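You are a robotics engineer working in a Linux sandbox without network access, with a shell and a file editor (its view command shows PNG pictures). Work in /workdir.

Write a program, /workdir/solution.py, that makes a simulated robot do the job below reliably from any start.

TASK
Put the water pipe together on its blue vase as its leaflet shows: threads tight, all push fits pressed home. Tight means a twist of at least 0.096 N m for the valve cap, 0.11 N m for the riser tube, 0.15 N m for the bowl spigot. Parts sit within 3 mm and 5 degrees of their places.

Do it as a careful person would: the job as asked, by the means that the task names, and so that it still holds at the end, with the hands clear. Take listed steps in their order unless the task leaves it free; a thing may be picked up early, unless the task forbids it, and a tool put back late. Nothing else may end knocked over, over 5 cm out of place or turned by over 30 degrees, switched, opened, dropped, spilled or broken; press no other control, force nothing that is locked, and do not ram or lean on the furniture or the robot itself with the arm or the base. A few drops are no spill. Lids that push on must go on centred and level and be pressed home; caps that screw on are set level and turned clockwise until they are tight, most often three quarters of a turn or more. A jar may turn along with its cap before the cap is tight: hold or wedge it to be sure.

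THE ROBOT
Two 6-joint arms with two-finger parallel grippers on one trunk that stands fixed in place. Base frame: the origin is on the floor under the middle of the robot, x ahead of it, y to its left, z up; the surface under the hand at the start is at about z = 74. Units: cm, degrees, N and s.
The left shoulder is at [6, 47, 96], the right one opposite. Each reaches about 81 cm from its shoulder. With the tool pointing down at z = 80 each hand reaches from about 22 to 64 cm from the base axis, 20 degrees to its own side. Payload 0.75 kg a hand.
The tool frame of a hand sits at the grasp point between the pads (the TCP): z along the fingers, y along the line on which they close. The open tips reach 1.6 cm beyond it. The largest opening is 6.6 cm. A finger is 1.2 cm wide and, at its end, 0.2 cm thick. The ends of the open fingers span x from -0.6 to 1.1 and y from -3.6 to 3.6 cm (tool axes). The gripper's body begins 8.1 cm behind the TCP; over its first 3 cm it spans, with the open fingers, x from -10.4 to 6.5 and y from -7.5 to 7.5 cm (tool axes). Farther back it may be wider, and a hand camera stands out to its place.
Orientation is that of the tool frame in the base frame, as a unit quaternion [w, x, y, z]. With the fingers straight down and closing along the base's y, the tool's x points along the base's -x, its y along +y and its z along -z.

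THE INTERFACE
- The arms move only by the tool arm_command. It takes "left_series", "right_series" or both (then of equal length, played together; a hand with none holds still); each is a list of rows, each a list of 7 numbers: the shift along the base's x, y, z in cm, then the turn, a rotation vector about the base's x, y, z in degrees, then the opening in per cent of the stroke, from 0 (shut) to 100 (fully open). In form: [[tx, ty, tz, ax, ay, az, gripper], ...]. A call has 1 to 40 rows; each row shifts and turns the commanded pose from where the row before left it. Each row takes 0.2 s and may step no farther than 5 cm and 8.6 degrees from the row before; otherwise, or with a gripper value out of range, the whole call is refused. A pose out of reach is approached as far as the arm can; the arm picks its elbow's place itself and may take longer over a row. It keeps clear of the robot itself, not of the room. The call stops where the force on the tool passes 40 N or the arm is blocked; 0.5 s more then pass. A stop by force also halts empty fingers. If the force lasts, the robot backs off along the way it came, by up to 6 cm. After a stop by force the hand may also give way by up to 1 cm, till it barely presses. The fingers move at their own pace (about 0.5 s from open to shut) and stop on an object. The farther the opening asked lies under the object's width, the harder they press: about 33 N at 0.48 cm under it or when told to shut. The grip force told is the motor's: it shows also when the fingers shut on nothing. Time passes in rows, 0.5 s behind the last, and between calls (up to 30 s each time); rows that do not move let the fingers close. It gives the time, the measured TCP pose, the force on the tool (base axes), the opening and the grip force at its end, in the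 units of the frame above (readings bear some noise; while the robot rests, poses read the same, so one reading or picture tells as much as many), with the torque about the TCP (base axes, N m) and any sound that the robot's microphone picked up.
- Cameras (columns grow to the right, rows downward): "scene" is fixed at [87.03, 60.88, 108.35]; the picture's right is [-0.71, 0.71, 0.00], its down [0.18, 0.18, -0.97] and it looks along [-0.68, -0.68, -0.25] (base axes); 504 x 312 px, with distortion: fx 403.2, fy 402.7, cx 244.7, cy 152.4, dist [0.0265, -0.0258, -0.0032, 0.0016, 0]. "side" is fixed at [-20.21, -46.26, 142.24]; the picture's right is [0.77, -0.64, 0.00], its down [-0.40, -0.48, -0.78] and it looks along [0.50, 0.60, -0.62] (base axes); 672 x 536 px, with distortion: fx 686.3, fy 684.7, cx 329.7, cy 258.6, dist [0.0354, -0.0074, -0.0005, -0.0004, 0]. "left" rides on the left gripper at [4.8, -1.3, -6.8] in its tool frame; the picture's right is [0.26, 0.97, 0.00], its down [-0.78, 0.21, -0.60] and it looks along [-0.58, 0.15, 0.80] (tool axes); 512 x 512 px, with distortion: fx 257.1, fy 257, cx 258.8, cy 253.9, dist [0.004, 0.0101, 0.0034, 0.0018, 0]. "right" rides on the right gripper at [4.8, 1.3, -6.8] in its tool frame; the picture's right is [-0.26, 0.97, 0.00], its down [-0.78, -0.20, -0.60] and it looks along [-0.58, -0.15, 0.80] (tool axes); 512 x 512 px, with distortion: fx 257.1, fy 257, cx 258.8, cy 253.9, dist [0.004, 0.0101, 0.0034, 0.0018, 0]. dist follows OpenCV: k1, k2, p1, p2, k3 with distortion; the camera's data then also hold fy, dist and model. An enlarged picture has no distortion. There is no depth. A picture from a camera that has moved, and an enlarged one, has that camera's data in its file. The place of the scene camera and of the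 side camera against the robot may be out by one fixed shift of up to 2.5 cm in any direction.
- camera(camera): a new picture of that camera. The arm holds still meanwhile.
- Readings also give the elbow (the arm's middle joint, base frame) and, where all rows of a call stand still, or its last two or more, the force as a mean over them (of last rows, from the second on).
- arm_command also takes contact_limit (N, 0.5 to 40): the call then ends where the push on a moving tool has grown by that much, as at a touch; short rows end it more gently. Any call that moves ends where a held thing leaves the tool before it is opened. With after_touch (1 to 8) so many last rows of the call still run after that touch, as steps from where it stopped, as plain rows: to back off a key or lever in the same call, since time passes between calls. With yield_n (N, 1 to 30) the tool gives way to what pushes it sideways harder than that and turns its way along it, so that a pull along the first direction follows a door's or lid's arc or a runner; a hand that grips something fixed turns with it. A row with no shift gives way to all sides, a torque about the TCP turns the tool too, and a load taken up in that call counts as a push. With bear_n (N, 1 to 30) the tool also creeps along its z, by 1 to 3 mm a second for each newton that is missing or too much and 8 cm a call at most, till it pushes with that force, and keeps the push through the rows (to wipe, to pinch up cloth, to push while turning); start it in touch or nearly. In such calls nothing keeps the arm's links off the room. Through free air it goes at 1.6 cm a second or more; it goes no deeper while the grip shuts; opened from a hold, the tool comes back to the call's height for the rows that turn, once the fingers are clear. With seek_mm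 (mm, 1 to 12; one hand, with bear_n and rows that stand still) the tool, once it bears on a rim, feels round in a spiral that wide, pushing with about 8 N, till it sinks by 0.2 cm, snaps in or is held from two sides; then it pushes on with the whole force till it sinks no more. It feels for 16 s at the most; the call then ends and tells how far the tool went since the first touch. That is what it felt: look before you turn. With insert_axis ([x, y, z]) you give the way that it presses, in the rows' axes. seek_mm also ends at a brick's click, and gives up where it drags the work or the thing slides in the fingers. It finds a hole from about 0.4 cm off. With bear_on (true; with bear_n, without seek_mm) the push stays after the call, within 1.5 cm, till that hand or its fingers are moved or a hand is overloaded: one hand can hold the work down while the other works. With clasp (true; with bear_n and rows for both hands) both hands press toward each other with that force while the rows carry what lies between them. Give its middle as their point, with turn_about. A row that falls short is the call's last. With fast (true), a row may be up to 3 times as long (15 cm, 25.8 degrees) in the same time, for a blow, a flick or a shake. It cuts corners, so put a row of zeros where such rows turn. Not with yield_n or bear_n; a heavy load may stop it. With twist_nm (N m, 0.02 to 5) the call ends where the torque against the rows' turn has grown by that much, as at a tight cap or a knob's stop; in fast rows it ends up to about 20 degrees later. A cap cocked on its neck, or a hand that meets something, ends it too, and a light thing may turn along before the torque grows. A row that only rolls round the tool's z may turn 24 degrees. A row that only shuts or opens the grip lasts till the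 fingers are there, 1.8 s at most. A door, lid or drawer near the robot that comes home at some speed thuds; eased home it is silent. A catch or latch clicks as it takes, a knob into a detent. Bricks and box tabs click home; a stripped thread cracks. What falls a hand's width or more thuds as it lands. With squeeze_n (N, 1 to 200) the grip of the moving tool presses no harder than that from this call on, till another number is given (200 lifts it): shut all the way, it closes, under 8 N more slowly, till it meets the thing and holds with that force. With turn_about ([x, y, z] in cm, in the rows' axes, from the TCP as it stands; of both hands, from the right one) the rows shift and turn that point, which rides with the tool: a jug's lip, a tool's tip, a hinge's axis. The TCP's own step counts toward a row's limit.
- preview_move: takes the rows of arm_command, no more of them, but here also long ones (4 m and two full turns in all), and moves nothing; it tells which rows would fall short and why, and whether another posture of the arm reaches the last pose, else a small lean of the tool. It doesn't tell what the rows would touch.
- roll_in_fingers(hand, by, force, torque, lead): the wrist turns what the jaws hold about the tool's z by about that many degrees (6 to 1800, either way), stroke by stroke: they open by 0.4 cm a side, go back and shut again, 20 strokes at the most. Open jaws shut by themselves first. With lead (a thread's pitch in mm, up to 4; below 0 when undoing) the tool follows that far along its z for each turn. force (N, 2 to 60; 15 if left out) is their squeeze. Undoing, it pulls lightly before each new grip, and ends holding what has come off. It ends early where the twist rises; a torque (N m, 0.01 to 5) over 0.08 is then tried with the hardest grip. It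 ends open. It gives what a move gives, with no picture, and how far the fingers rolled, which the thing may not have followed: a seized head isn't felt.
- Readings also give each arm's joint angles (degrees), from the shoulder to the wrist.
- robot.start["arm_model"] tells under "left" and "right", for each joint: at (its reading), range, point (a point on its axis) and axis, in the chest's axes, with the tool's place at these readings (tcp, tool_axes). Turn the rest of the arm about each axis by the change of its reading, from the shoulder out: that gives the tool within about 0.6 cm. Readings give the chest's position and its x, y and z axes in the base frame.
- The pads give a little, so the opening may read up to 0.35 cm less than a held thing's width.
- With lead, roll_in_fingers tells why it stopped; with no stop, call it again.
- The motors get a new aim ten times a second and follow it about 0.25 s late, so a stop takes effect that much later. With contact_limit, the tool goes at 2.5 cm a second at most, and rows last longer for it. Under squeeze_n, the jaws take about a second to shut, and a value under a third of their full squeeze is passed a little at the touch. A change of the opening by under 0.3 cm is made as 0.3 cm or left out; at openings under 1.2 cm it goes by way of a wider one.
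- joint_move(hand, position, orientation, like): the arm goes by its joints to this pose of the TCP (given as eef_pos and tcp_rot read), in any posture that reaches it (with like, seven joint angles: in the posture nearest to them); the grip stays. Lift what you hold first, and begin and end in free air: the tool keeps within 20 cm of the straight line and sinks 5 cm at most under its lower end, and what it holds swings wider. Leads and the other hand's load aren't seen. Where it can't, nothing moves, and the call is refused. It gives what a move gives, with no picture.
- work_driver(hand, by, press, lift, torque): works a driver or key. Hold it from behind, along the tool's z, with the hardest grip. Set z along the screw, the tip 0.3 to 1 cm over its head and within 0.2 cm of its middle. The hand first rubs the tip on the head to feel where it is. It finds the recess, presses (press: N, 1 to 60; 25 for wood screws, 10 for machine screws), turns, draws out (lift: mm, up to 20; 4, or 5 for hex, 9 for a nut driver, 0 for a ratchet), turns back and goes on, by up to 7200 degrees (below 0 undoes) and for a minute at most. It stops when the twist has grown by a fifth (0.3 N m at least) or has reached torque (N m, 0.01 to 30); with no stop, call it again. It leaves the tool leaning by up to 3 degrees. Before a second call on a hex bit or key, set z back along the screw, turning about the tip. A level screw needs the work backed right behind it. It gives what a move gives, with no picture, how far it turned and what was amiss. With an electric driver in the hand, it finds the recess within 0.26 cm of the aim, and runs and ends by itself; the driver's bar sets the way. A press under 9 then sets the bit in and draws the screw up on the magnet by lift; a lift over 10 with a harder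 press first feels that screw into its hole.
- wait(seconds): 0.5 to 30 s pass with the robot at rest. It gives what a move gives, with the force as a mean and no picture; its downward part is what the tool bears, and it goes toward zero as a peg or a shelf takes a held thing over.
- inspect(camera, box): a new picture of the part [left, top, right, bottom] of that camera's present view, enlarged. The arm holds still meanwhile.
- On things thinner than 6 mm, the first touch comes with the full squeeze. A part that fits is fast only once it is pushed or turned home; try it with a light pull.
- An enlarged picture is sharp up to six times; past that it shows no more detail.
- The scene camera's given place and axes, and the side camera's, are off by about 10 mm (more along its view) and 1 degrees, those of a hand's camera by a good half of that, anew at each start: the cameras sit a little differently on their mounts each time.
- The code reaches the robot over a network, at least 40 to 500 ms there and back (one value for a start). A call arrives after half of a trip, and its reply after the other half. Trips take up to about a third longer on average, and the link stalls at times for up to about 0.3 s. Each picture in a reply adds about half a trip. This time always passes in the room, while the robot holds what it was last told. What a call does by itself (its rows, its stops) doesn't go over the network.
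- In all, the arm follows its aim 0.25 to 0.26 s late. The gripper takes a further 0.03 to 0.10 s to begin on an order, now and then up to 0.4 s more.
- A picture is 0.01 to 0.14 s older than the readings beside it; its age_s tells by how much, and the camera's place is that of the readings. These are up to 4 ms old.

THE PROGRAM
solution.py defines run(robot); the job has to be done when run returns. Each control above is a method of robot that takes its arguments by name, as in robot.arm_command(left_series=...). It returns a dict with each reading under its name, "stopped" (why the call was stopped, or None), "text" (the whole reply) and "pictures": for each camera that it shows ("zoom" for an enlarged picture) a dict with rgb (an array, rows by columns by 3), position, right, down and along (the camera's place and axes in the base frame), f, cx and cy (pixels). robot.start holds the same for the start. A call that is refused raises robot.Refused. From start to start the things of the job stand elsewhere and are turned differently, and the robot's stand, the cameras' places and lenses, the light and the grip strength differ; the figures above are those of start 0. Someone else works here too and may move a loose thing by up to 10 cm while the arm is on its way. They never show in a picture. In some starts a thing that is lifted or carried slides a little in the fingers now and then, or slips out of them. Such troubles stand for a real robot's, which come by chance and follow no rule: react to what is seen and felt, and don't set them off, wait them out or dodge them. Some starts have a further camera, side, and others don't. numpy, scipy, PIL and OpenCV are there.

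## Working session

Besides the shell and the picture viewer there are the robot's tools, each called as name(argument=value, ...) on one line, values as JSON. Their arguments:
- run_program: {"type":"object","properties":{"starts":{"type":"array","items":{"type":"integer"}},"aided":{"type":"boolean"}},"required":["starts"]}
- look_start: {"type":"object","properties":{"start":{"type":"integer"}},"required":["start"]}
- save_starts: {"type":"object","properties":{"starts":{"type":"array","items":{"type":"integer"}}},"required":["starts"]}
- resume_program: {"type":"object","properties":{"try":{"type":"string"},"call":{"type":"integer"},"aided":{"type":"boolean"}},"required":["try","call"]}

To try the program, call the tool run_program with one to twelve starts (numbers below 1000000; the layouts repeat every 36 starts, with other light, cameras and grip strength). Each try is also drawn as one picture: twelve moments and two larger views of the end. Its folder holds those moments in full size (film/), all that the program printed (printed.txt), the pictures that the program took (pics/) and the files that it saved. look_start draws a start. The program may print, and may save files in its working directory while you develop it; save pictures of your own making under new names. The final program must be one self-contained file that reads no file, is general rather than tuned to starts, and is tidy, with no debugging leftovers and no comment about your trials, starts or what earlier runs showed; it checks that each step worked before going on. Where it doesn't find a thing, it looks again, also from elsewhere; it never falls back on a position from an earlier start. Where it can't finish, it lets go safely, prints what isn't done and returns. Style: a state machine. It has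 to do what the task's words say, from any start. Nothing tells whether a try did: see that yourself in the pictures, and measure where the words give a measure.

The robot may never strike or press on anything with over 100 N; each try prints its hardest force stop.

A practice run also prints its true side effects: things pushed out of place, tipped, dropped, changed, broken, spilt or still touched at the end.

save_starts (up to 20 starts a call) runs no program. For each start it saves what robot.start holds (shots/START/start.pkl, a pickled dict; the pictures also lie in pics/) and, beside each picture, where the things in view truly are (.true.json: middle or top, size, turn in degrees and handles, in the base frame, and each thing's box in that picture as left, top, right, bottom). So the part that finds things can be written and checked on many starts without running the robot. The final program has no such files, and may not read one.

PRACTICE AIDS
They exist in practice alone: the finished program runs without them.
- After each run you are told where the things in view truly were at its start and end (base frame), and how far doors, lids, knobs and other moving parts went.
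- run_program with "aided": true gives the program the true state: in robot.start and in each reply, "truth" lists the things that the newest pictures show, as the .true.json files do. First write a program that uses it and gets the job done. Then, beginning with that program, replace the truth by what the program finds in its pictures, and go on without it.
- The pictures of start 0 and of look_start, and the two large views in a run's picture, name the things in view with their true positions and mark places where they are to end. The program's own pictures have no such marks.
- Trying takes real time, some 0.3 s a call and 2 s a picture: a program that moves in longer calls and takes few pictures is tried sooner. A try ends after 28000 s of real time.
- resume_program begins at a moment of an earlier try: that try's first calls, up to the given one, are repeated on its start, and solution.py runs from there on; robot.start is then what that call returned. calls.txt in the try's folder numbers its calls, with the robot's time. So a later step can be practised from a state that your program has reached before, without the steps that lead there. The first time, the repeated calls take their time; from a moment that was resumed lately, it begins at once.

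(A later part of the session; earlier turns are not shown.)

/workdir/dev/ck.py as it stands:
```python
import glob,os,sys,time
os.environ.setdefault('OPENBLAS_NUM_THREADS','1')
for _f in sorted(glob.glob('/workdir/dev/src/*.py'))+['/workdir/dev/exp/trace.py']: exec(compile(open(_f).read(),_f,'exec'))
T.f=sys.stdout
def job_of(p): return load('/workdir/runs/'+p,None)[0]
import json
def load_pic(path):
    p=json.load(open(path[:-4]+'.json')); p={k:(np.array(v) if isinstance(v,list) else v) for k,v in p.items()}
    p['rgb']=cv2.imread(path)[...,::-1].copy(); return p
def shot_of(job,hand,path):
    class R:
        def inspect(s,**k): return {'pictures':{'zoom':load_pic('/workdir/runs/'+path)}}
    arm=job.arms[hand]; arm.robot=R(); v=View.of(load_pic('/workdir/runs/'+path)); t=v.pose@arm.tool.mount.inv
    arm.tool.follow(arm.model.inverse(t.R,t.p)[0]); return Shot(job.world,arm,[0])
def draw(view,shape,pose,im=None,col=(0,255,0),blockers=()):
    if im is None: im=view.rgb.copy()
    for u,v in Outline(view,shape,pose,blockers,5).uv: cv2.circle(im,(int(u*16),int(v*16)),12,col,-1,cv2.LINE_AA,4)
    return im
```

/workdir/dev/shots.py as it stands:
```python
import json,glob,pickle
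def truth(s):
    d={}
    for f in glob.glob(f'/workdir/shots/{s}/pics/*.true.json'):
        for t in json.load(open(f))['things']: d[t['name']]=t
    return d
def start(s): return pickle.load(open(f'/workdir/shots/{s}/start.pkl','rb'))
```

```bash
cd /workdir/dev; cat src/k_job.py
```

```text
# ---------------------------------------------------------------- the job, as a state machine

class Job(Planner):
    """Each state is a method that does one piece of work, checks it and returns the next state.

    survey -> choose -> take -> carry -> (offer -> take -> carry) -> fit -> fasten -> press or screw -> confirm,
    and from there to choose again or to finish. A part that is in the way goes from carry to set_down.
    Any trouble leads to recover.
    """

    TRIES = 9

    def __init__(self, robot):
        super().__init__(robot)
        self.robot, self.tries, self.presses, self.carries = robot, 0, 0, 0
        self.site, self.errand, self.replan, self.arrive = None, None, None, None
        self.worker, self.target, self.arc = self.arms[0], None, None

    def run(self):
        state = self.survey
        while state:
            state = self.attempt(state)

    def attempt(self, state):
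        try:
            return state()
        except (Trouble, self.robot.Refused) as trouble:
            print(f"In '{state.__name__}': {trouble}.")
            self.tries += 1
            return self.recover if self.tries < self.TRIES else self.give_up

    # ------------------------------------------------------------ finding and planning

    def survey(self):
        for arm in self.arms:
            self.calibrate(arm)
        self.search(list(SHAPES), 16)
        self.face_leaflet()
        self.world.relax()
        for thing in sorted(self.world.known(), key=lambda thing: -thing.trust):
            self.world.settle(thing, 3.0)
        self.floor = TABLE
        self.fence()
        return self.choose

    def choose(self):
        if not self.todo:
            return self.finish
        step, vase = self.todo[0], self.things["vase"]
        thing = self.things[step.name]
        for needed in (vase, *(arm.held for arm in self.arms if arm.held), thing):
            if needed.trust <= SURE:
                self.find_again(needed)
        if any(arm.held for arm in self.arms):
            return self.carry
        if self.hub_bare() and abs(self.skew()) > (60 if thing.parent else 28) and self.tries < 4:
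            return self.swivel
        if self.entered(step):
            return self.fasten
        if self.site is None and self.awkwardness(vase.pose.p) > 5 and not self.things["white seal"].parent:
            self.site = self.best_site()
        if self.site is not None:
            return self.make_site
        return self.begin(functools.partial(self.fitting, step), self.fit, thing)

    def make_site(self):
        """Clears the pipe's site, part by part, and then brings the vase there."""
        for thing in self.loose():
            if self.chart.read(self.distances([thing]), self.site[None])[0] < 6.9:
                return self.begin(functools.partial(self.clearing, thing, self.site), self.set_down, thing)
        return self.begin(self.siting, self.set_down, self.things["vase"])

    def siting(self):
        vase = self.things["vase"]
        return self.errand_to(vase, self.picks(vase), [Pose(p=self.site) @ spin for spin in SPINS], 7.0)

    def begin(self, plan, arrive, thing):
        """Starts the planned errand or, if there is none, one that eases the way for it."""
        self.errand, self.replan, self.arrive = plan(), plan, arrive
        if not self.errand:
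            self.errand, self.arrive, self.tries = self.easing(thing), self.set_down, self.tries + 1
            if not self.errand or self.tries >= self.TRIES:
                thing.trust = SURE
                raise Trouble(f"no way was found to bring the {thing.name} to its place")
            self.replan = functools.partial(self.clearing, self.errand.thing, thing.middle)
        return self.take

    # ------------------------------------------------------------ taking and carrying

    def grasp(self, arm, thing, grip, start):
        """Closes a hand on a thing, steering by its own camera; gives where the thing then lies in the fingers."""
        def tool():
            return (spun_like(thing.pose, start) if thing.shape.round else thing.pose) @ grip.pose

        arm.opening, planned = grip.opening, tool()
        self.approach(arm, backed(planned, 5), planned.shifted(3 * EZ), planned)
        for back in (2.2, 0.6):
            thing.base.loosen(variances([0.1, 0.1, 0.03], 1.0 if thing.base is thing else 0.3))
            self.make_sure(arm, thing, insist=back > 1)
            if norm(tool().p - planned.p) > 1.2:
                raise Trouble(f"the {thing.name} is not where it was")
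            arm.reach(backed(tool(), back), 0.2 + back / 10)
        arm.reach(tool(), 0.13)
        if grip.low:
            arm.glide(arm.tool.pose.shifted(-0.35 * EZ), 0.3, free=False)
        arm.set_fingers(grip.closing)
        if abs(arm.width - (grip.closing or grip.width - 0.15)) > 0.5:
            thing.base.jostle()
            raise Trouble(f"the fingers closed to {arm.width} cm at the {thing.name}")
        return grip.pose.inv.shifted((arm.tool.pose.inv @ (tool() @ PINCH) - PINCH) * [1, 0, 1])

    def take(self):
        arm, thing = self.errand.arm, self.errand.thing
        lie = self.grasp(arm, thing, self.errand.grip, self.errand.start)
        thing.put(arm.tool.pose @ lie, variances(0.05, 1.0), arm.tool)
        thing.jostle()
        arm.held, self.carries = thing, 0
        if arm.other.held:
            self.let_go(arm.other)
        else:
            arm.glide(arm.tool.pose.shifted(lift(thing) * EZ), 1.5)
        arm.claims = arm.other.claims = []
        self.make_sure(arm, thing)
        return self.carry

    def carry(self):
        """Plans anew from the way in which the part truly lies in the fingers; one that keeps failing is put down."""
        thing, self.carries = self.errand.thing, self.carries + 1
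        self.errand = self.replan() if self.carries < 5 else None
        if not self.errand:
            self.replan, self.arrive = functools.partial(self.clearing, thing), self.set_down
            self.errand, self.tries = self.replan(), self.tries + 1
        if not self.errand:
            return self.give_up
        return self.offer if self.errand.onward else self.arrive

    def offer(self):
        errand = self.errand
        self.tries += 0.5
        if self.tries >= self.TRIES:
            raise Trouble(f"the {errand.thing.name} went from hand to hand without a useful grip")
        self.approach(errand.arm, *[self.carrying(errand.goal)] * 2)
        errand.thing.jostle()
        self.make_sure(errand.arm, errand.thing, insist=False)
        self.errand = errand.onward
        return self.take

    def carrying(self, pose):
        """The tool's pose that gives the held thing this pose, turned about its axis as planned."""
        errand = self.errand
        return spun_like(pose, errand.goal @ errand.grip.pose @ errand.thing.local) @ errand.thing.local.inv

    def let_go(self, arm):
        arm.held, arm.steadies = None, False
        arm.set_fingers(arm.width + 1.1)
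        arm.glide(backed(arm.tool.pose, 4.0), 1.5)
        arm.claims = []

    def set_down(self):
        arm, thing, goal = self.errand.arm, self.errand.thing, self.errand.goal
        self.approach(arm, self.carrying(goal.shifted(5 * EZ)), self.carrying(goal))
        thing.jostle()
        self.make_sure(arm, thing, insist=False)
        arm.reach(self.carrying(goal.shifted(0.6 * EZ)), 0.2, pace=1.5)
        arm.glide(self.carrying(goal.shifted(-0.15 * EZ)), 0.3, free=False)
        thing.put(resting(thing.name, thing.pose), variances([0.3, 0.3, 0.1], 2.0))
        self.let_go(arm)
        self.make_sure(arm, thing)
        self.world.settle(thing)
        if thing.name == "vase":
            self.site = None
        return self.choose

    # ------------------------------------------------------------ fitting and fastening

    def height(self, step):
        """How far a part is above its seat."""
        return (self.seat(step).inv @ self.things[step.name].middle)[2] - SHAPES[step.name].middle[2]

    def entered(self, step):
        """Whether a part is in or on the mouth of its seat."""
        local = self.seat(step).inv @ self.things[step.name].pose
        foot = local @ ((step.mouth - step.entry) * EZ)
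        return norm(foot[:2]) < 0.55 and -0.6 < self.height(step) < step.entry - 0.05 and local.axis[2] > 0.9

    def attach(self, step, height, shift, tilt):
        """Takes a part to sit this high over its seat, give or take a shift (cm) and a tilt (degrees)."""
        thing = self.things[step.name]
        pose = spun_like(self.seat(step) @ Pose(p=height * EZ), thing.pose)
        thing.put(pose, variances([shift, shift, 3 * shift], [tilt, tilt, 30]), self.things[step.onto])
        self.world.pin(thing, pose, 99, [99, 99, 1])

    def fit(self):
        step, arm, thing, vase = self.todo[0], self.errand.arm, self.errand.thing, self.things["vase"]

        def tool(height):
            return self.carrying(self.seat(step) @ Pose(p=height * EZ))

        def inspect(camera):
            low, high = self.seat(step) @ ((step.mouth - 2) * EZ), thing.pose @ (thing.shape.height * EZ)
            return self.look_at_pipe(camera, (low + high) / 2, max(norm(high - low) / 2, min(thing.shape.radius, 4)) + 1.5)

        foot = (step.mouth - step.entry) * EZ
        self.approach(arm, tool(step.mouth + 2.5), tool(0))
        thing.jostle()
        vase.jostle(0.5)
        seen = [inspect(arm)]
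        for height in (step.mouth + 1.0, step.entry + 0.5):
            self.watch(arm.other, thing, self.things[step.onto], self.seat(step) @ ((step.mouth + 1) * EZ))
            seen += [self.look_at_pipe(arm.other), inspect(arm.other)]
            for each, fits in zip((vase, thing), zip(*seen)):
                if verdict(fits) is False or len(seen) > 3 and not any(fits):
                    each.trust = SURE
                    raise Trouble(f"the {each.name} was not seen where it should be")
            arm.reach(tool(height), 0.15, thing.local @ foot)
        thing.jostle(0.15)
        inspect(arm)
        inspect(arm.other)
        arm.reach(tool(step.entry + 0.3), 0.07, thing.local @ foot)
        for depth in (0.17,) if step.name == "ball" else (min(0.6, step.entry), step.entry - 0.15):
            arm.glide(tool(step.entry - depth), min(0.3 + depth / 4, 0.6), free=False)
            thing.jostle(0.3)
            vase.jostle(0.1)
            inspect(arm.other)
            if step.name != "ball" and self.height(step) > step.entry - 0.1:
                raise Trouble(f"the {thing.name} did not go in")
        self.attach(step, self.height(step) if step.press or step.torque else 0, 0.06, 1.5)
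        self.let_go(arm)
        vase.jostle(0.3)
        inspect(arm.other)
        self.worker = arm
        return self.choose

    def fasten(self):
        step = self.target = self.todo[0]
        return self.press if step.press else self.steady if step.torque else self.confirm

    def come_over(self, step, arm, ways, z):
        """Brings the open fingers over a seated part and looks at it; gives the height from which they can leave."""
        thing = self.things[step.name]
        clear = self.height(step) + thing.shape.height - z
        self.approach(arm, self.seat(step) @ ways[0].shifted((clear + 2.5) * EZ), *(self.seat(step) @ way for way in ways[::-1]))
        thing.base.jostle(0.4)
        if not self.expect_pipe(arm) or thing is not self.newest:
            self.make_sure(arm, thing, insist=False)
        return clear

    def expect_pipe(self, arm):
        """Makes sure that the pipe has not plainly moved; tells whether the newest part was seen on it."""
        pipe, part = self.look_at_pipe(arm)
        if pipe is False:
            self.things["vase"].trust = SURE
            raise Trouble("the pipe was not seen where it should be")
        return part

    def press(self):
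        """Pushes a part home with the fingertips, harder and harder until it is heard to snap."""
        step = self.target
        top, opening = step.press
        cost, arm, way = min(((costs.min(), arm, ways[costs.argmin()])
                              for arm, ways, costs in self.over(step, top, opening)), key=first)
        if cost == np.inf:
            raise Trouble(f"neither hand can get at the {step.name} from above")

        def tool(height):
            return self.seat(step) @ way.shifted(height * EZ)

        arm.opening = max(opening, 3.5)
        clear = self.come_over(step, arm, [way], top)
        arm.opening = opening
        arm.reach(tool(clear + 0.5), 0.1)
        arm.glide(tool(self.height(step)), 0.4, free=False)
        for force in (10, 18, 25, 31, 36, 41, 45):
            if arm.lean(tool(arm.tool.pose.p[2] - tool(0).p[2]), force) or arm.force[2] > 31 or self.unsnapped() <= 0:
                break
        arm.lean(arm.tool.pose, 0)
        arm.glide(tool(clear + 3))
        self.worker = arm
        return self.confirm

    def unsnapped(self):
        """How many of the push fits so far were not heard to snap home, or were heard to pop out again."""
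        fits = sum(bool(step.press) for step in STEPS if step not in self.todo[1:])
        return fits - self.world.sounds["snap"] + self.world.sounds["pop"]

    def hub_bare(self):
        """Whether the hub is in and can be got at from above."""
        return HUB not in self.todo and not self.things["riser"].parent

    def swivel(self):
        """Turns the pipe by its hub until the hose port is handy to hold."""
        vase, z, count, arcs = self.things["vase"], 9.6, round(self.skew() / 15), []
        for arm, ways, costs in self.over(HUB, z, Arm.STROKE, *self.pipe()):
            for i, j in itertools.product(range(len(ways)), repeat=2):
                if abs(ways[i].R[1, 1]) > 0.99 and i != j:
                    run = np.linspace(i, j, abs(j - i) + 1).round().astype(int)
                    arcs.append((costs[run].max() + 3 * abs(j - i - count), arm, [ways[k] for k in run]))
        cost, arm, arc = min(arcs, key=first)
        self.tries += 1
        if cost == np.inf:
            raise Trouble("neither hand has room to turn the pipe")
        arm.spread()
        clear = self.come_over(HUB, arm, arc, z)
        arm.reach(self.seat(HUB) @ arc[0], 0.15)
        arm.set_fingers(0)
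        before = arm.tool.pose
        arm.move([arm.tool.solve(pose.R, pose.p, arm.tool.q)[0] for pose in (self.seat(HUB) @ way for way in arc)], 1.0, False)
        vase.local = vase.local.turned(rot(EZ * rotvec(arm.tool.pose.R @ before.R.T)), vase.local.p)
        vase.jostle()
        arm.resync()
        arm.set_fingers(Arm.STROKE)
        arm.glide(arm.tool.pose.shifted((clear + 2.5) * EZ))
        self.expect_pipe(arm)
        return self.choose

    def steady(self):
        """Has one hand hold the hub, which would else turn along with a thread."""
        step, hub = self.todo[0], self.things["hub"]
        cost, self.arc, hold = self.turning(step)
        if cost == np.inf:
            raise Trouble(f"the hands have no room to turn the {step.name} and to hold the hub")
        log('HOLD',hold.cost,hold.grip.pose@PINCH,hold.grip.pose.axis,len(self.arc))
        self.grasp(hold.arm, hub, hold.grip, hub.pose)
        hold.arm.steadies, self.worker = True, hold.arm.other
        return self.screw

    def screw(self):
        """Turns a part stroke by stroke, until two strokes in a row have ended at more than its torque."""
        step, arm, arc = self.todo[0], self.worker, self.arc
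        thing, vase, (z, width), start = self.things[step.name], self.things["vase"], step.pinch, self.seat(step)

        def tool(turn, height):
            return spun_like(self.seat(step), start) @ Pose(rot(-EZ * turn)) @ arc[0].shifted(height * EZ)

        def twist(turn, height, push=0.0):
            pose = tool(turn, height)
            arm.move([arm.tool.solve(pose.R, pose.p, arm.tool.q)[0]], 1.0, False, push)
            return arm.torque[2]

        def stroke(height, stiff):
            turn, twists = 0, [0.0]
            while turn < 15 * len(arc) - 15 and stiff < 9:
                turn += 5 if stiff else 15 - turn % 15
                twists.append(twist(turn, height, 4.0) - idle)
                stiff = stiff + 1 if twists[-1] > 0.07 else 0
                if min(twists[-2:]) > step.torque + 0.05:
                    return min(twists[-2:])
            return 0.0

        arm.opening, ends = width + AMPLE, [0.0]
        clear = self.come_over(step, arm, arc, z)
        idle = np.mean([twist(turn, clear + 2.5) for turn in range(8, 40, 7)])
        log('IDLE',idle)
        for _ in range(100 // (len(arc) - 1) + 4):
            arm.opening = width + SCANT
            arm.reach(tool(0, self.height(step)), 0.12)
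            arm.set_fingers(0)
            if abs(arm.width - width + 0.15) > 0.4:
                raise Trouble(f"the fingers closed to {arm.width} cm at the {step.name}")
            ends.append(stroke(self.height(step), int(ends[-1] > 0)))
            log('STROKE',ends[-1])
            arm.resync()
            arm.set_fingers(width + SCANT)
            thing.loosen(variances([0.03, 0.03, 0.1], 1.0 + angle(thing.local.axis, EZ)))
            vase.loosen_about(thing.middle, variances([0.2, 0.2, 0.01], [0.05, 0.05, 4.0]))
            self.expect_pipe(arm)
            if min(ends[-2:]) > 0:
                print(f"The {step.name} took a twist of {max(ends[-2:]):.2f} N m.")
                arm.glide(arm.tool.pose.shifted((clear + 2) * EZ))
                self.let_go(arm.other)
                return self.confirm
            if norm(rotvec(self.seat(step).R @ start.R.T)) > 8 + len(arc):
                raise Trouble(f"the pipe turned along with the {step.name}")
            twist(0, self.height(step) + 0.15)
        raise Trouble(f"the {step.name} did not come tight")

    def in_place(self, step, arm):
        """Whether a camera shows a part sitting on its seat; of the ball only the colour can be seen."""
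        thing = self.things[step.name]
        if step.name == "ball":
            shot = Shot(self.world, arm, arm.box_round(thing.middle, 2.0))
            log('TINT',shot.tint(shot.match(thing, thing.shape), thing.name))
            return shot.tint(shot.match(thing, thing.shape), thing.name) > 0.3
        thing.loosen(variances([0.05, 0.05, 0.3], 2.0))
        seen = all(map(any, zip(self.look_at_pipe(arm), self.look_at_pipe(arm, thing.middle - EZ, thing.shape.radius + 3))))
        log('CONFIRM',step.name,seen,self.height(step),angle(thing.local.axis, EZ),self.unsnapped())
        return seen and self.entered(step) and self.height(step) < 0.22 and angle(thing.local.axis, EZ) < 4.5

    def witnesses(self, step):
        """The arms whose cameras may show a part, first as they stand and then from other sides."""
        arm, sights = self.worker.other, []
        yield self.worker if step.name == "ball" else arm
        self.worker.claims = []
        for camera in (arm, arm, self.worker):
            sights.append(self.watch(camera, self.newest, self.things[step.onto], shunned=sights))
            yield camera

    def suspects(self, step):
        """What to press in turn when a snap is missing: a push beside the pipe's axis may lever the white seal out."""
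        axis = [HUB] if self.hub_bare() else [NUT] if step.name == "riser" else []
        newest = [each for each in STEPS if each.press and each not in self.todo[1:]][-1:]
        return axis * bool(self.world.sounds["pop"]) + newest * bool(step.press or axis)

    def confirm(self):
        step = self.todo[0]
        suspects = self.suspects(step)
        if self.unsnapped() > 0 and suspects and self.presses < 2 * len(suspects):
            self.target, self.presses = suspects[self.presses % len(suspects)], self.presses + 1
            return self.press
        self.things["vase"].jostle(0.4)
        self.world.settle(self.things["vase"])
        if not any(self.in_place(step, arm) for arm in self.witnesses(step)):
            self.newest.trust = SURE
            raise Trouble(f"the {step.name} was not seen to sit in its place")
        if self.unsnapped() > 0 and step.press:
            print(f"The {step.name} sits in its place, but a snap was missed.")
        if self.unsnapped() < 0 or step.press:
            self.world.sounds["snap"] += self.unsnapped()
        self.attach(step, 0.0, 0.015, 0.25)
        self.todo.pop(0)
        self.tries, self.presses, self.worker.failures, self.worker.other.failures = 0, 0, [], []
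        return self.choose

    # ------------------------------------------------------------ getting out of trouble, and ending

    def recover(self):
        """Frees empty fingers and backs each hand out to where it began its close work."""
        if self.floor > TABLE:
            return self.survey
        for arm in sorted(self.arms, key=lambda arm: arm.steadies):
            arm.resync()
            claims, arm.claims = arm.claims, []
            if arm.steadies:
                self.let_go(arm)
            elif claims:
                arm.failures.append(arm.tool.at(claims[-1]))
                if not arm.held:
                    arm.set_fingers(arm.width + 0.8)
                arm.glide(arm.tool.at(claims[0]), free=False)
        if self.newest.base.name == "vase":
            self.things["vase"].trust = SURE
        return self.choose

    def give_up(self):
        """Backs the hands out and puts down what they hold."""
        with contextlib.suppress(Trouble, self.robot.Refused):
            self.recover()
        for arm in self.arms * 3:
            with contextlib.suppress(Trouble, self.robot.Refused):
                self.errand = arm.held and self.clearing(arm.held)
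                if self.errand and not self.errand.onward:
                    self.set_down()
        return self.finish

    def finish(self):
        for arm in self.arms:
            with contextlib.suppress(Trouble, self.robot.Refused):
                self.park(arm)
        print("Not done: " + ", ".join(step.name for step in self.todo) if self.todo else "The water pipe is put together.")


def run(robot):
    Job(robot).run()
```

```bash
cd /workdir/dev; cat src/e_belief.py src/f_arm.py
```

```text
# ---------------------------------------------------------------- where things are believed to be

def variances(shift, turn):
    return np.diag(np.r_[np.broadcast_to(shift, 3), np.broadcast_to(turn, 3)] ** 2.0)


def twice(R):
    return np.kron(np.eye(2), R)


class Belief:
    """The joint uncertainty of the arms' errors and of every thing's pose: an extended Kalman filter."""

    def __init__(self):
        self.doubt, self.members = np.zeros((0, 0)), []

    def enrol(self, member, doubt):
        index = slice(len(self.doubt), len(self.doubt) + len(doubt))
        self.doubt = np.pad(self.doubt, (0, len(doubt)))
        self.members.append(member)
        self.loosen(index, doubt)
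        return index

    def loosen(self, index, doubt, keep=1.0):
        self.doubt[index] *= keep
        self.doubt[:, index] *= keep
        self.doubt[index, index] += doubt

    def surprise(self, slopes, miss, noise):
        return float(miss @ np.linalg.solve(slopes @ self.doubt @ slopes.T + noise, miss))

    def learn(self, slopes, miss, noise):
        link = slopes @ self.doubt
        gain = np.linalg.solve(link @ slopes.T + noise, link).T
        self.doubt -= gain @ link
        self.doubt = (self.doubt + self.doubt.T) / 2
        change = gain @ miss
        for member in self.members:
            member.correct(change[member.index])


class Frame:
    """An uncertain pose that rides on a parent frame, or on the room."""

    def __init__(self, belief, parent, local, doubt, pivot=np.zeros(3)):
        self.belief, self.parent, self.local, self.pivot = belief, parent, local, pivot
        self.index = belief.enrol(self, doubt)

    @property
    def pose(self):
        return self.parent.pose @ self.local if self.parent else self.local

    def correct(self, change):
        self.local = nudged(self.local, change, self.pivot)

    def slopes(self, point):
        """How a point on this frame shifts, and how the frame turns, with each unknown."""
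        slopes = self.parent.slopes(point) if self.parent else np.zeros((6, len(self.belief.doubt)))
        axes = self.parent.pose.R if self.parent else np.eye(3)
        own = twice(axes)
        own[:3, 3:] = np.radians(cross(axes.T, point - self.pose @ self.pivot)).T
        slopes[:, self.index] += own
        return slopes

    def put(self, pose, doubt, parent=None):
        self.parent, self.local = parent, parent.pose.inv @ pose if parent else pose
        self.loosen(doubt, keep=0.0)

    def loosen(self, doubt, keep=1.0):
        self.belief.loosen(self.index, doubt, keep)


class Thing(Frame):
    def __init__(self, belief, name):
        self.name, self.shape = name, SHAPES[name]
        self.trust, self.sightings = 0.0, []
        super().__init__(belief, None, Pose(), variances(5, 20), self.shape.middle)

    @property
    def known(self):
        return bool(self.trust > 0 and self.base.trust > 0)

    @property
    def middle(self):
        return self.pose @ self.pivot

    @property
    def base(self):
        return self.parent.base if isinstance(self.parent, Thing) else self

    def jostle(self, share=1.0):
        """Allows for a shift of the thing: on the table or in its seat, or sliding and pivoting between fingers."""
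        if isinstance(self.parent, Tool):
            self.loosen_about(PINCH, share ** 2 * variances([0.25, 0.08, 0.25], [7, 8, 4]))
        elif self.name == "vase":
            self.loosen(share ** 2 * variances([0.4, 0.4, 0.01], [0.05, 0.05, 5.0]))
        else:
            self.loosen(share ** 2 * variances(0.4, 5.0))

    def loosen_about(self, point, doubt):
        lever = np.eye(6)
        lever[:3, 3:] = np.radians(cross(np.eye(3), self.local @ self.pivot - point)).T
        self.loosen(lever @ doubt @ lever.T)


class Tool:
    """The frame of an arm's fingers as it truly lies, from the motors' angles and the errors learnt so far.

    The errors are the base's place and, for each joint, a zero offset, a sag per N m and a play that
    changes with posture.
    """

    OFFSET = np.array([1.2, 1.2, 1.2, 2.5, 2.5, 2.5])
    SAG = np.array([0.0, 0.12, 0.25, 0.6, 0.6, 0.0])
    PLAY = np.array([0.05, 0.05, 0.06, 0.12, 0.12, 0.15])

    def __init__(self, belief, model, motors, mount):
        self.belief, self.model, self.mount = belief, model, mount
        self.base = Frame(belief, None, Pose(), variances([1.0, 1.0, 0.4], [0.5, 0.5, 0.05]), model.shoulder)
        self.errors = np.zeros((3, 6))
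        self.index = belief.enrol(self, np.diag(np.r_[self.OFFSET, self.SAG, self.PLAY] ** 2))
        self.camera = Frame(belief, self, mount, variances(0.45, 0.4))
        self.motors = motors
        self.follow(motors)

    def follow(self, motors):
        keep = math.exp(-norm((motors - self.motors) * [1, 1, 1, 0.5, 0.5, 0.2]) / 25)
        self.motors, self.load = motors, self.model.weights(motors)
        self.shake(keep)

    def relax(self, share):
        self.belief.loosen(self.index, share * np.diag(np.r_[self.OFFSET, self.SAG, np.zeros(6)] ** 2))

    def shake(self, keep):
        self.errors[2] *= keep
        self.belief.loosen(slice(self.index.stop - 6, self.index.stop), np.diag(self.PLAY ** 2 * (1 - keep ** 2)), keep)
        self.correct(np.zeros(18))

    def correct(self, change):
        self.errors += change.reshape(3, 6)
        self.q = self.motors + self.errors[0] + self.errors[1] * self.load + self.errors[2]
        self.pose = self.base.local @ self.model.forward(self.q)

    def motors_for(self, q):
        return q - self.errors[0] - self.errors[1] * self.model.weights(q - self.errors[0]) - self.errors[2]

    def jacobian(self, q, point):
        return twice(self.base.local.R) @ self.model.jacobian(q, self.base.local.inv @ point)

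    def slopes(self, point):
        slopes, joints = self.base.slopes(point), self.jacobian(self.q, point)
        slopes[:, self.index] = np.hstack([joints, joints * self.load, joints])
        return slopes

    def solve(self, R, p, near=None):
        return self.model.inverse(self.base.local.R.T @ R, self.base.local.inv @ p, near)

    def at(self, q):
        return self.base.local @ self.model.forward(q)


# ---------------------------------------------------------------- moving an arm

class Trouble(Exception):
    """A step did not work out; the message tells what was seen or felt."""


class Arm:
    """Drives one arm to true postures, allowing for the give (degrees per N m) and the drag in its joints."""

    STROKE = 6.6
    GIVE = np.array([0.3, 0.155, 0.17, 0.7, 0.35, 1.0])
    DRAG = np.array([0.27, 0.1, 0.08, 0.1, 0.1, 0.28])
    DRAG_UNDER_LOAD = np.array([0.0, 0.08, 0.08, 0.0, 0.0, 0.0])

    def __init__(self, robot, belief, sounds, hand):
        self.robot, self.sounds, self.hand, self.other = robot, sounds, hand, None
        self.model = Kinematics(robot.start, hand)
        motors = self.read(robot.start)
        self.lens = View.of(robot.start["pictures"][hand])
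        self.tool = Tool(belief, self.model, motors, self.model.forward(motors).inv @ self.lens.pose)
        self.sense, self.opening, self.held, self.steadies = np.zeros(6), self.STROKE, None, False
        self.claims, self.failures = [], []
        self.aim = self.lead(motors)

    @property
    def busy(self):
        return bool(self.held or self.steadies)

    def read(self, reply):
        self.width, self.force = reply[self.hand + "_width"], np.array(reply[self.hand + "_force"])
        self.torque = np.array(reply[self.hand + "_wrist_torque"])
        axes = Rotation.from_quat(np.roll(reply[self.hand + "_tcp_rot"], -1)).as_matrix()
        motors = np.array(reply[self.hand + "_joint angles"])[Kinematics.MOVING]
        return self.model.refined(motors, 0.03, Pose(axes, reply[self.hand + "_eef_pos"]), (0.02, 0.06))

    def listen(self, reply):
        self.sounds.update(re.findall("snap|pop", str(reply.get("heard"))))
        return reply

    def heed(self, reply):
        for arm in (self, self.other):
            arm.tool.follow(arm.read(reply))
        self.listen(reply)
        for arm in (self, self.other):
            if arm.held and f"({arm.hand} hand): the held thing left" in str(reply["stopped"]):
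                thing, arm.held = arm.held, None
                thing.put(thing.pose, variances(0.3, 3.0))
                thing.trust = 0.0
                raise Trouble(f"the {thing.name} slipped out of the {arm.hand} hand")
        return reply

    def picture(self, box=None):
        if box is None:
            view = View.of(self.listen(self.robot.camera(camera=self.hand))["pictures"][self.hand])
        else:
            view = View.of(self.listen(self.robot.inspect(camera=self.hand, box=box))["pictures"]["zoom"])
        self.tool.follow(self.model.refined(self.tool.motors, 0.2, view.pose @ self.tool.mount.inv, (0.01, 0.03)))
        return view

    def box_round(self, point, radius):
        """The square of the camera's picture that shows a ball in the room."""
        uv = self.lens.project(self.tool.camera.pose.inv @ point + radius * np.vstack([np.eye(3), -np.eye(3)]))
        half = int(np.clip(0.55 * np.ptp(uv, axis=0).max(), 43, self.lens.size.min() // 2))
        u, v = np.clip(uv.mean(0), half, self.lens.size - half).astype(int).tolist()
        return [u - half, v - half, u + half, v + half]

    def lag(self, motors, push=0.0):
        """The aim that holds the motors at these angles while the tool pushes down (N), and the drag to either side."""
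        borne = (WEIGHTS.get(self.held.name, 0.3) if self.held else 0.0) - push
        load = self.model.weights(motors) - 0.01 * np.degrees(borne * self.model.jacobian(motors)[2])
        return motors - self.GIVE * load, self.DRAG + self.DRAG_UNDER_LOAD * abs(load)

    def lead(self, motors, push=0.0):
        middle, drag = self.lag(motors, push)
        return middle + self.sense * drag

    def resync(self):
        self.aim = self.lead(self.tool.motors)

    def play(self, aims, pace):
        """Takes the aim through these motor angles, at up to pace cm a row."""
        rows, before = [], self.model.forward(self.aim)
        for aim in aims:
            rates = [self.model.jacobian(q) @ (aim - self.aim) for q in np.linspace(self.aim, aim, 5)]
            count = int(max(max(norm(rate[:3]) / pace, norm(rate[3:]) / min(7.8, 8 * pace)) for rate in rates)) + 1
            shares = np.r_[np.arange(0.5 if pace > 2 else 1, count), count] / count
            for pose in map(self.model.forward, self.aim + shares[:, None] * (aim - self.aim)):
                rows.append([*difference(pose, before, np.zeros(3)).tolist(), 100 * self.opening / self.STROKE])
                before = pose
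            self.aim = aim
        for start in range(0, len(rows), 40):
            reply = self.heed(self.robot.arm_command(**{self.hand + "_series": rows[start:start + 40]}))
            if reply["stopped"]:
                self.resync()
                return reply["stopped"]
        return None

    def move(self, postures, pace=4.0, free=True, push=0.0):
        """Goes through true postures: in free air, till it has swung out, or else perhaps held up by what it touches."""
        aims, motors = [], self.tool.motors
        middle, drag = self.lag(motors, push)
        self.sense = np.clip((self.aim - middle) / drag, -1, 1)
        for goal in map(self.tool.motors_for, postures):
            sense, most = self.sense, np.minimum(0.8 + 0.3 * abs(goal - motors), 1)
            self.sense = np.clip(sense + (goal - motors) / 0.1, np.minimum(-most, sense), np.maximum(most, sense))
            if abs(sense - self.sense)[:3].max() > 1:
                aims.append(self.lead(motors, push))
            aims.append(self.lead(goal, push))
            motors = goal
        rest = 1 + int(1 + pace) if free else 1
        stopped = self.play(aims + aims[-1:] * rest, pace)
        if free:
            self.resync()
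            if stopped:
                raise Trouble(f"the {self.hand} arm was stopped: {stopped}")
        return stopped

    def glide(self, pose, pace=1.0, free=True):
        """Takes the tool to a pose along a straight line."""
        here = self.tool.pose
        shares = np.linspace(0, 1, int(norm(pose.p - here.p) / 2.5) + 2)[1:]
        solved = [self.tool.solve(step.R, step.p, self.tool.q) for step in (here.toward(pose, s) for s in shares)]
        if min(room for _, room in solved) < -4:
            raise Trouble(f"a place is beyond the reach of the {self.hand} arm")
        return self.move([q for q, _ in solved], pace, free)

    def reach(self, pose, within, point=PINCH, pace=1.0):
        """Glides to a pose and corrects, until a point of the tool is within so many cm of its place."""
        miss = pose @ point - self.tool.pose @ point
        for attempt in range(6):
            if norm(miss * [1, 1, 0.6]) < within * (1 + attempt / 8):
                break
            askew = norm(rotvec(pose.R @ self.tool.pose.R.T)) > 1.0
            self.glide(pose if askew or norm(miss) > 1.0 else self.tool.pose.shifted(miss), pace)
            before, miss = miss, pose @ point - self.tool.pose @ point
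            if attempt and norm(miss) > 0.2 + 1.5 * within and norm(miss - before) < 0.08:
                raise Trouble(f"the {self.hand} hand met something on its way")

    def lean(self, pose, force):
        """Pushes straight down with about this force (N) on what holds the tool up at a pose."""
        here, below = (self.tool.motors_for(self.tool.solve(pose.R, pose.p - depth * EZ, self.tool.q)[0]) for depth in (0, 1))
        self.sense = np.clip(3 * (below - here), -1, 1) * min(force / 5, 1)
        return self.play([self.lead(here, force)] * 3, 0.5)

    def set_fingers(self, opening):
        self.opening = float(np.clip(opening, 0.0, self.STROKE))
        self.play([self.aim], 1.0)

    def spread(self):
        """Has empty fingers open during the next move, which clears the camera's view."""
        if not self.held:
            self.opening = self.STROKE
```

```bash
cd /workdir/dev; cat src/g_sight.py; cat dry36.py d36 dry.py
```

```text
# ---------------------------------------------------------------- learning from pictures

WORK_SPACE = np.array([[17.0, -54.0], [82.0, 54.0]])
LONG = ("hub", "riser", "hose spigot")
SURE = 0.28
SYMMETRY = {"hub": 180, "rack": 360, "block": 90}


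def resting(name, pose):
    """The pose nearest to this one in which a thing rests firmly on the table."""
    middle, firm = pose @ SHAPES[name].middle, rests(name)[name in ("hub", "hose spigot"):]
    rest = min(firm, key=lambda rest: abs(angle(rest.axis, EZ) - angle(pose.axis, EZ)))
    pose = pose.turned(swing(pose.axis, rot(EZ * (heading(pose.axis) - heading(rest.axis))) @ rest.axis), middle)
    if name == "hub":
        pose = pose.turned(swing(pose.R[:, 0], pose.R[:, 0] * [1, 1, 0]), middle)
    return pose.shifted(EZ * (rest @ SHAPES[name].middle - middle))


class Shot:
    """A picture from a hand's camera, to be used before that arm moves on."""

    def __init__(self, world, arm, box=None):
        self.world, self.arm, self.camera = world, arm, arm.tool.camera
        self.view = arm.picture(box)

    def blockers(self, *unless):
        inward = self.camera.pose.inv
        return [(shape, inward @ pose) for shape, pose in self.world.solids() if shape not in unless]

    def shows(self, point):
        point = self.camera.pose.inv @ point
        return point[2] > 1 and self.view.holds(self.view.project(point))

    def slopes(self, frame, shape):
        point = frame.pose @ shape.middle
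        return twice(self.camera.pose.R.T) @ (frame.slopes(point) - self.camera.slopes(point))

    def match(self, frame, shape, slack=variances([0.06, 0.06, 0.15], 1.0)):
        slopes = self.slopes(frame, shape)
        doubt = 2 * slopes @ self.world.belief.doubt @ slopes.T + slack
        return find(self.view, shape, self.camera.pose.inv @ frame.pose, self.blockers(shape), doubt)

    def tint(self, fit, name):
        """The share of a fitted thing that has the right colour."""
        points = fit.pose @ fit.shape.facing(fit.pose.inv.p)
        points = points[self.view.holds(self.view.project(points)) & ~hidden(points, fit.blockers)]
        if len(points) < 3:
            return 0.0
        return painted(sample(self.view.colour, self.view.project(points)[None]), PAINT[name]).mean()

    def below(self, uv, height):
        """The point at this height that a pixel shows."""
        camera = self.camera.pose
        ray = self.view.ray(uv) @ camera.R.T
        return camera.p + ray * (height - camera.p[2]) / np.minimum(ray[..., 2:], -0.05)

    def beside(self, solids):
        """The pixels that look at the work space and show none of these placed shapes."""
        w, h = self.view.size
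        spots = self.below(np.stack(np.meshgrid(np.arange(2, w, 4), np.arange(2, h, 4)), -1), TABLE + 2)
        mask = ((spots[..., :2] > WORK_SPACE[0]) & (spots[..., :2] < WORK_SPACE[1])).all(-1)
        mask = cv2.resize(mask.astype(np.uint8), (w, h))
        for shape, pose in solids:
            for solid in shape.solids:
                points = pose @ solid.corners
                if (points[:, 2] > 0.8).sum() > 2:
                    points[:, 2] = np.maximum(points[:, 2], 0.8)
                    corners = cv2.convexHull(self.view.project(points).astype(np.int32))
                    cv2.fillConvexPoly(mask, corners, 0)
                    cv2.polylines(mask, [corners], True, 0, 9)
        return mask > 0

    def patches(self, paint, radius, mask):
        """The pixels at the middles of patches of about this colour and size."""
        colour = self.view.colour
        here = painted(colour, paint) & mask
        if paint == "steel":
            shine = np.log(colour[..., 2] + 0.3)
            streaked = cv2.dilate(abs(shine - cv2.GaussianBlur(shine, (0, 0), 3)), np.ones((5, 5), np.uint8)) > 0.07
            here = streaked & (cv2.erode(here.astype(np.uint8), np.ones((7, 7), np.uint8)) > 0)
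        if paint == "white":
            here &= colour[..., 2] > 1.2
        here = pooled(here.astype(np.float32), 4)
        size = 0.2 * radius * self.view.f / (self.camera.pose.p[2] - TABLE)
        strength = cv2.GaussianBlur(here, (0, 0), 0.6 * size) - cv2.GaussianBlur(here, (0, 0), 1.8 * size)
        found = []
        while strength.max() > 0.07 and len(found) < 5:
            v, u = np.unravel_index(strength.argmax(), strength.shape)
            found.append(np.array([4 * u + 2, 4 * v + 2]))
            cv2.circle(strength, (int(u), int(v)), int(1.3 * size) + 2, 0, -1)
        return found

    def guesses(self, name, uv, reach, fallen):
        """How well each way of resting near this pixel suits the picture, as (score, name, pose in the room)."""
        shape, camera, found = SHAPES[name], self.camera.pose, []
        blockers = self.blockers(shape)
        for rest in rests(name)[:None if fallen else 2 if name in LONG else 1]:
            spot = self.below(uv, (rest @ shape.middle)[2]) * [1, 1, 0]
            upright = abs(rest.axis[2]) > 0.99
            for yaw in range(0, SYMMETRY.get(name, 1) if upright else 360, 15 if shape.radius > 3.5 else 30):
                pose = camera.inv @ Pose(rot(EZ * yaw), spot) @ rest
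                if yaw == 0:
                    near = [blocker for blocker in blockers if in_line(shape, pose, *blocker)]
                score, pose = search(self.view, shape, pose, reach, near)[0]
                found.append((score, name, camera @ pose))
        return sorted(found, key=first, reverse=True)

    def sheet(self):
        """The pose of the leaflet, as a sheet brighter than all round it, and how many cm of its border agree."""
        shine = cv2.dilate(self.view.tone.min(2), np.ones((3, 3), np.uint8))
        paper = cv2.dilate(painted(self.view.colour, "paper").astype(np.uint8), np.ones((5, 5), np.uint8))
        rays = self.view.ray(np.stack(np.meshgrid(*map(np.arange, self.view.size // 8)), -1).reshape(-1, 2) * 8 + 4)
        free = ~hidden(20 * rays, self.blockers()[:4]).reshape(self.view.size[::-1] // 8)
        foot, top = SHAPES["leaflet"].corners[[0, 4]] * [1, 0, 1]
        up, long = unit(top - foot), norm(top - foot)
        border = [(foot + y * EY + s * long * up, up * (2 * s - 1)) for y in range(-18, 19, 4) for s in (0, 1)]
        border += [(foot + 21 * s * EY + h * up, s * EY) for h in range(3, 30, 4) for s in (1, -1)]
        points = np.array([[point - 0.6 * out, point + 0.9 * out] for point, out in border])
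        spots = np.stack(np.meshgrid(np.arange(58, 88, 0.8), np.arange(-32, 18, 1.0), [TABLE]), -1).reshape(-1, 3)
        found = []
        for yaw in range(-14, 15, 2):
            uv = self.view.project(self.camera.pose.inv @ (points @ rot(EZ * yaw).T + spots[:, None, None]))
            u, v = np.moveaxis(np.clip(uv, 0, self.view.size - 1).astype(int), -1, 0)
            agree = np.clip((shine[v, u] @ [1, -1]) / 10, 0, 1) * paper[v, u][..., 0] - 0.5
            length = 8 * (agree * (self.view.holds(uv) & free[v // 8, u // 8]).all(-1)).sum(1)
            found.append((length.max(), Pose(rot(EZ * yaw), spots[length.argmax()])))
        return max(found, key=first)

    def absorb(self, frame, fit, limit=35.0):
        """Corrects the belief by a fit, unless the two are too much at odds."""
        middle = fit.pose @ fit.shape.middle
        flaw = variances(0.015, 200 if fit.shape is SHAPES["ball"] else min(1.0, 2.0 / fit.shape.radius))
        squashed = any(arm.held is frame and "seal" in frame.name for arm in self.world.arms)
        flaw[:3, :3] += np.outer(middle, middle) * ((0.06 if squashed else 0.012) / min(fit.shape.radius, 4.0)) ** 2
        for coarseness in (30.0, 1.0):
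            slopes = fit.root @ self.slopes(frame, fit.shape)
            miss = -fit.misfit(self.camera.pose.inv @ frame.pose)
            noise = coarseness * (1 + (0.52 / fit.score) ** 7) * (np.eye(6) + fit.root @ flaw @ fit.root.T)
            if coarseness > 1:
                fit.surprise = self.world.belief.surprise(slopes, miss, noise / 15)
                if fit.surprise > limit:
                    return False
            self.world.belief.learn(slopes, miss, noise)
        return True


class Chart:
    """What the pictures have shown of the table top, in squares of 1 cm."""

    def __init__(self):
        x, y = np.meshgrid(*(np.arange(low, high + 1) for low, high in WORK_SPACE.T), indexing="ij")
        self.spots = np.stack([x, y, np.full(x.shape, TABLE)], -1)
        self.seen, self.bare, self.searched = np.zeros((3, *x.shape))

    def add(self, shot):
        points = shot.camera.pose.inv @ self.spots
        uv = shot.view.project(points)
        seen = shot.view.holds(uv) & (sample(shot.beside(shot.blockers()).astype(np.float32), uv) > 0.5)
        seen = seen * np.clip((60 - norm(points, axis=-1)) / 20, 0, 1)
        self.seen += seen
        self.searched += seen
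        self.bare += seen * (sample(shot.view.colour, uv)[..., 1] < 0.22)

    def wipe(self, spot, radius):
        stale = (norm((self.spots - spot)[..., :2], axis=-1) < radius) & (self.bare < 0.1 * self.seen)
        self.seen[stale] = 0

    def away(self, squares):
        """For each square, the distance to the nearest of these."""
        return ndimage.distance_transform_edt(~squares) if squares.any() else np.full(squares.shape, 99.0)

    def clutter(self):
        """Squares on which something other than the table or a known thing was seen."""
        return ndimage.binary_opening((self.seen > 0.3) & (self.bare < 0.1 * self.seen), np.ones((2, 2)))

    def read(self, values, points):
        return ndimage.map_coordinates(values, np.moveaxis(points[..., :2] - WORK_SPACE[0], -1, 0), order=1, mode="nearest")


class World:
    def __init__(self, robot):
        self.belief, self.chart, self.sounds = Belief(), Chart(), collections.Counter()
        self.arms = [Arm(robot, self.belief, self.sounds, hand) for hand in HANDS]
        self.arms[0].other, self.arms[1].other = self.arms[::-1]
        self.things = {name: Thing(self.belief, name) for name in SHAPES}

    def known(self):
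        return [thing for thing in self.things.values() if thing.known]

    def solids(self):
        hands = [(shape, arm.tool.pose) for arm in self.arms for shape in fingers(round(arm.width, 2))]
        return hands + [(thing.shape, thing.pose) for thing in self.known()]

    def pin(self, thing, pose, shift, turn, limit=20.0):
        """Learns that a thing has a pose, along those of the room's axes for which the deviation is small."""
        slopes, noise = thing.slopes(thing.middle), variances(shift, turn)
        miss = difference(pose, thing.pose, thing.pivot)
        if self.belief.surprise(slopes, miss, noise) < limit:
            self.belief.learn(slopes, miss, noise)

    def settle(self, thing, slack=1.0):
        """Learns that a thing rests on the table, if it seems to."""
        pose = resting(thing.name, thing.pose)
        upright = abs(pose.axis[2]) > 0.99
        rack = self.things["rack"]
        if thing.name != "ball" and (upright or rack.known and norm(rack.middle - thing.middle) > 13):
            self.pin(thing, pose, slack * np.array([9, 9, 0.03 if upright else 0.08]),
                     slack * np.array([0.2, 0.2, 90]) if upright else 90, limit=14.0)

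    def relax(self):
        """Lets newer pictures count for more than older ones."""
        for arm in self.arms:
            arm.tool.relax(0.004)
        for thing in self.known():
            if not thing.parent:
                thing.loosen(variances(0.05, 0.4))

    def doubt_between(self, frame, other, point):
        slopes = frame.slopes(point) - other.slopes(point)
        return slopes @ self.belief.doubt @ slopes.T

    def check(self, shot, thing, mover=None, least=0.36):
        """Looks for a thing where it should be: the fit if it is there, None if it is out of sight, else False.

        The mover is the frame that takes the blame if the thing shows clearly better a little way off.
        """
        fit = shot.match(thing, thing.shape)
        if fit.share < (0.15 if fit.score > 0.65 else 0.3) and fit.outline.length < 10:
            return None
        if mover and fit.score < 0.62:
            moved = shot.match(thing, thing.shape, variances(0.5, 6.0))
            if moved.score > max(fit.score + 0.12, 0.5) and moved.share > max(0.8 * fit.share, 0.3):
                fit = moved
                mover.jostle()
        if 0.36 <= fit.score < least:
            return None
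        seen = fit.score >= least and shot.tint(fit, thing.name) >= 0.25
        if seen and not shot.absorb(thing, fit):
            if mover and fit.score > 0.55:
                mover.jostle()
            seen = shot.absorb(thing, fit)
        if not seen:
            return False if fit.share > 0.6 else None
        sight = unit(shot.camera.pose.p - thing.middle)
        if all(angle(sight, other) > 15 for other in thing.sightings):
            thing.sightings.append(sight)
            thing.trust += fit.score - 0.3
        return fit

    def review(self, shot):
        """Checks the known things in a picture, and forgets those that are missed more often than seen."""
        for thing in sorted(self.known(), key=lambda thing: -thing.shape.radius):
            if thing.name in PAINT and shot.shows(thing.middle):
                if self.check(shot, thing) is False and not thing.parent:
                    thing.trust = min(thing.trust - 0.25, SURE)

    def scan(self, shot, paints, fallen):
        """Looks in a picture for the missing things of these colours."""
        for paint in paints:
            for name in PAINTS[paint][3]:
                if self.things[name].trust > SURE or name == "block" and not self.things["rack"].known:
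                    continue
                mask = shot.beside(shot.blockers(*[SHAPES["rack"], SHAPES["block"]] * (paint in ("red", "steel") or fallen)))
                radius = min(SHAPES[name].radius, 5.0)
                leads = [shot.guesses(name, uv, 1.0 + 0.6 * radius, fallen)[0] for uv in shot.patches(paint, radius, mask)]
                for score, _, pose in sorted(leads, key=first, reverse=True)[:2]:
                    if score > (0.27 if name in LONG else 0.33) and self.things[name].trust <= SURE:
                        self.identify(shot.arm, name, pose, fallen)

    def identify(self, arm, name, pose, fallen):
        """Takes a close picture of what may be a missing thing, and weighs it against the others of its colour."""
        spot = pose @ SHAPES[name].middle
        shot = Shot(self, arm, arm.box_round(spot, SHAPES[name].radius + 1.2))
        camera = shot.camera.pose
        uv, fits = shot.view.project(camera.inv @ spot), []
        doubt = twice(camera.R.T) @ variances([0.5, 0.5, 0.9], 5.0) @ twice(camera.R)
        for rival in PAINTS[PAINT[name]][3]:
            shape = SHAPES[rival]
            if self.things[rival].trust > SURE and norm(self.things[rival].middle - spot) > shape.radius:
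                continue
            guesses = shot.guesses(rival, uv, 1.0 + abs(shape.radius - SHAPES[name].radius), fallen or shape.radius < 2.5)
            for score, _, guess in guesses[:2]:
                for spin in (0, 180) if rival == "hub" else (0,):
                    if score > max(0.26, guesses[0][0] - 0.08):
                        fit = find(shot.view, shape, camera.inv @ guess @ Pose(rot(EZ * spin)), shot.blockers(shape), doubt)
                        if fit.share > 0.6 and fit.weakest() > 0.15 and shot.tint(fit, rival) > 0.3:
                            odd = guess.axis[2] < 0.7 and rival not in LONG and not fallen
                            fits.append(((fit.score - 0.25 - 0.08 * odd) * fit.outline.length ** 0.4, rival, fit))
        if fits:
            _, name, fit = max(fits, key=first)
            if fit.score > 0.44 and fit.score - 0.3 > self.things[name].trust:
                self.admit(shot, self.things[name], fit)

    def admit(self, shot, thing, fit):
        pose = shot.camera.pose @ fit.pose
        if thing.name == "ball" or thing.name == "bead" and pose.axis[2] < 0:
            pose = pose.turned(swing(pose.axis, EZ if thing.name == "ball" else -pose.axis), pose @ thing.pivot)
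        thing.put(spun_like(pose, thing.pose) if thing.shape.round else pose, variances(4.0, 12.0))
        thing.trust, thing.sightings = fit.score - 0.3, [unit(shot.camera.pose.p - thing.middle)]
        shot.absorb(thing, fit)
        if thing.trust > SURE:
            self.settle(thing, 8.0)
        else:
            thing.loosen(variances(0.4, 4.0))
        self.chart.wipe(thing.middle, thing.shape.radius + 0.6 * thing.shape.height)

    def seek_leaflet(self, arm):
        length, pose = Shot(self, arm).sheet()
        leaflet = self.things["leaflet"]
        if (length - 25) / 70 > leaflet.trust:
            leaflet.put(pose, variances(1.0, 2.0))
            leaflet.trust = (length - 25) / 70
"""Dry runs seeded from the truth: dry36.py starts..."""
import dry,io,contextlib as cl
from dry import *
from shots import truth,start
class RB:
    Refused=KeyError
    def __init__(s,st): s.start=st
def seed(s):
    j=Job(RB(start(s))); Tt=truth(s); rng=np.random.default_rng(s); b=np.array(Tt['valve ball']['centre'])*[1,1,0]+74*EZ
    def put(n,p): j.things[n].put(p,variances(.1,1)); j.things[n].trust=1; j.things[n].sightings=[EZ]
    put('rack',Pose(p=b)); put('block',Pose(p=b+[-13.5,-14.5,0])); put('leaflet',Pose(p=b+[31.5,-18,0]))
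    for n,t in sorted(Tt.items(),key=lambda x:x[0] in('riser tube','bowl spigot')):
        if n not in NAME: continue
        n=NAME[n]; tree=j.space(j.arms[0]).tree; c=[]
        for k in range(12):
            h={'hub':t['yaw']-90,'hose spigot':t['yaw']}.get(n,rng.uniform(0,360))
            R=rot(EZ*h)@rot(EY*t['tilt'])@rot(EZ*(100 if n=='hub' else 0)); p=Pose(R,t['centre']-R@SHAPES[n].middle)
            c.append((min(tree.query(cloud(n,p))[0].min(),1),p))
        put(n,max(c,key=first)[1])
    j.floor=TABLE; j.fence(); return j
def fa(s,t): t.trust=1
Crew.find_again=fa
if __name__=='__main__':
  for s in map(int,sys.argv[1:]):
    j=dry.JJ=seed(s); o=io.StringIO(); t0=time.process_time()
    with cl.redirect_stdout(o): T.f=o; traced(j,j.choose)
    L=o.getvalue().split('\n'); open(f'/tmp/dry_{s}.txt','w').write(o.getvalue())
    er=[l.split('ERRAND ')[1] for l in L if 'ERRAND' in l]; big=[' '.join(re.match(r'\w+ ([a-z ]+) (\d+)',e).groups()) for e in er if float(re.search(r'\d+\.\d+',e)[0])>14]
    builtins.print(s,f'{time.process_time()-t0:.0f}s',j.things['vase'].pose.p[:2].round(),'down',sum('STATE set_down' in l for l in L),'offer',sum('STATE offer' in l for l in L),big,collections.Counter(l[:70] for l in L if l.startswith(("In '","Not")) or 'Error' in l).most_common(),flush=True)
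#!/bin/bash
cd /workdir/dev; (timeout 560 python3 dry36.py $(seq 0 2 35) > /tmp/a.txt 2>&1 &  timeout 560 python3 dry36.py $(seq 1 2 35) > /tmp/b.txt 2>&1; wait); sort -n /tmp/a.txt /tmp/b.txt | cut -c1-230
"""Dry run from a checkpoint: perfect arms, no pictures."""
from ck import *
import ck
G=ck.__dict__
def play(arm,aims,pace,**k):
    T.n+=1; arm.aim=aims[-1]; m=arm.tool.motors
    if sys._getframe(1).f_code.co_name=='lean': arm.sounds['snap']+=1; return
    for _ in range(4): m=m+arm.aim-arm.lead(m)
    arm.tool.follow(m); e=JJ.errand
    arm.width=max(arm.opening,(lambda g:g.closing or g.width)(sys._getframe(2).f_locals['grip']) if sys._getframe(2).f_code.co_name=='grasp' else arm.width if arm.busy else 0)
    if sys._getframe(2).f_code.co_name=='screw' and not arm.opening: arm.width=JJ.todo[0].pinch[1]
    arm.torque=np.array([0,0,.4*(arm.opening==0)])
Arm.play=play
class F: score=.8; share=.9
Crew.look=lambda *a: F
def lap(s,*a):
    if sys._getframe(1).f_code.co_name=='in_place': s.attach(s.todo[0],0,.02,.3)
    return True,F
Crew.look_at_pipe=lap
class FS:
    def __init__(s,*a): pass
    def match(s,*a): return F
    def tint(s,*a): return 1
G['Shot']=FS
Crew.search=lambda *a:0
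class R: Refused=KeyError
G['save']=lambda *a:0
if __name__=='__main__':
    JJ,state=load('/workdir/runs/'+sys.argv[1],R()); JJ.robot=R()
    traced(JJ,getattr(JJ,sys.argv[2] if len(sys.argv)>2 else state))
```

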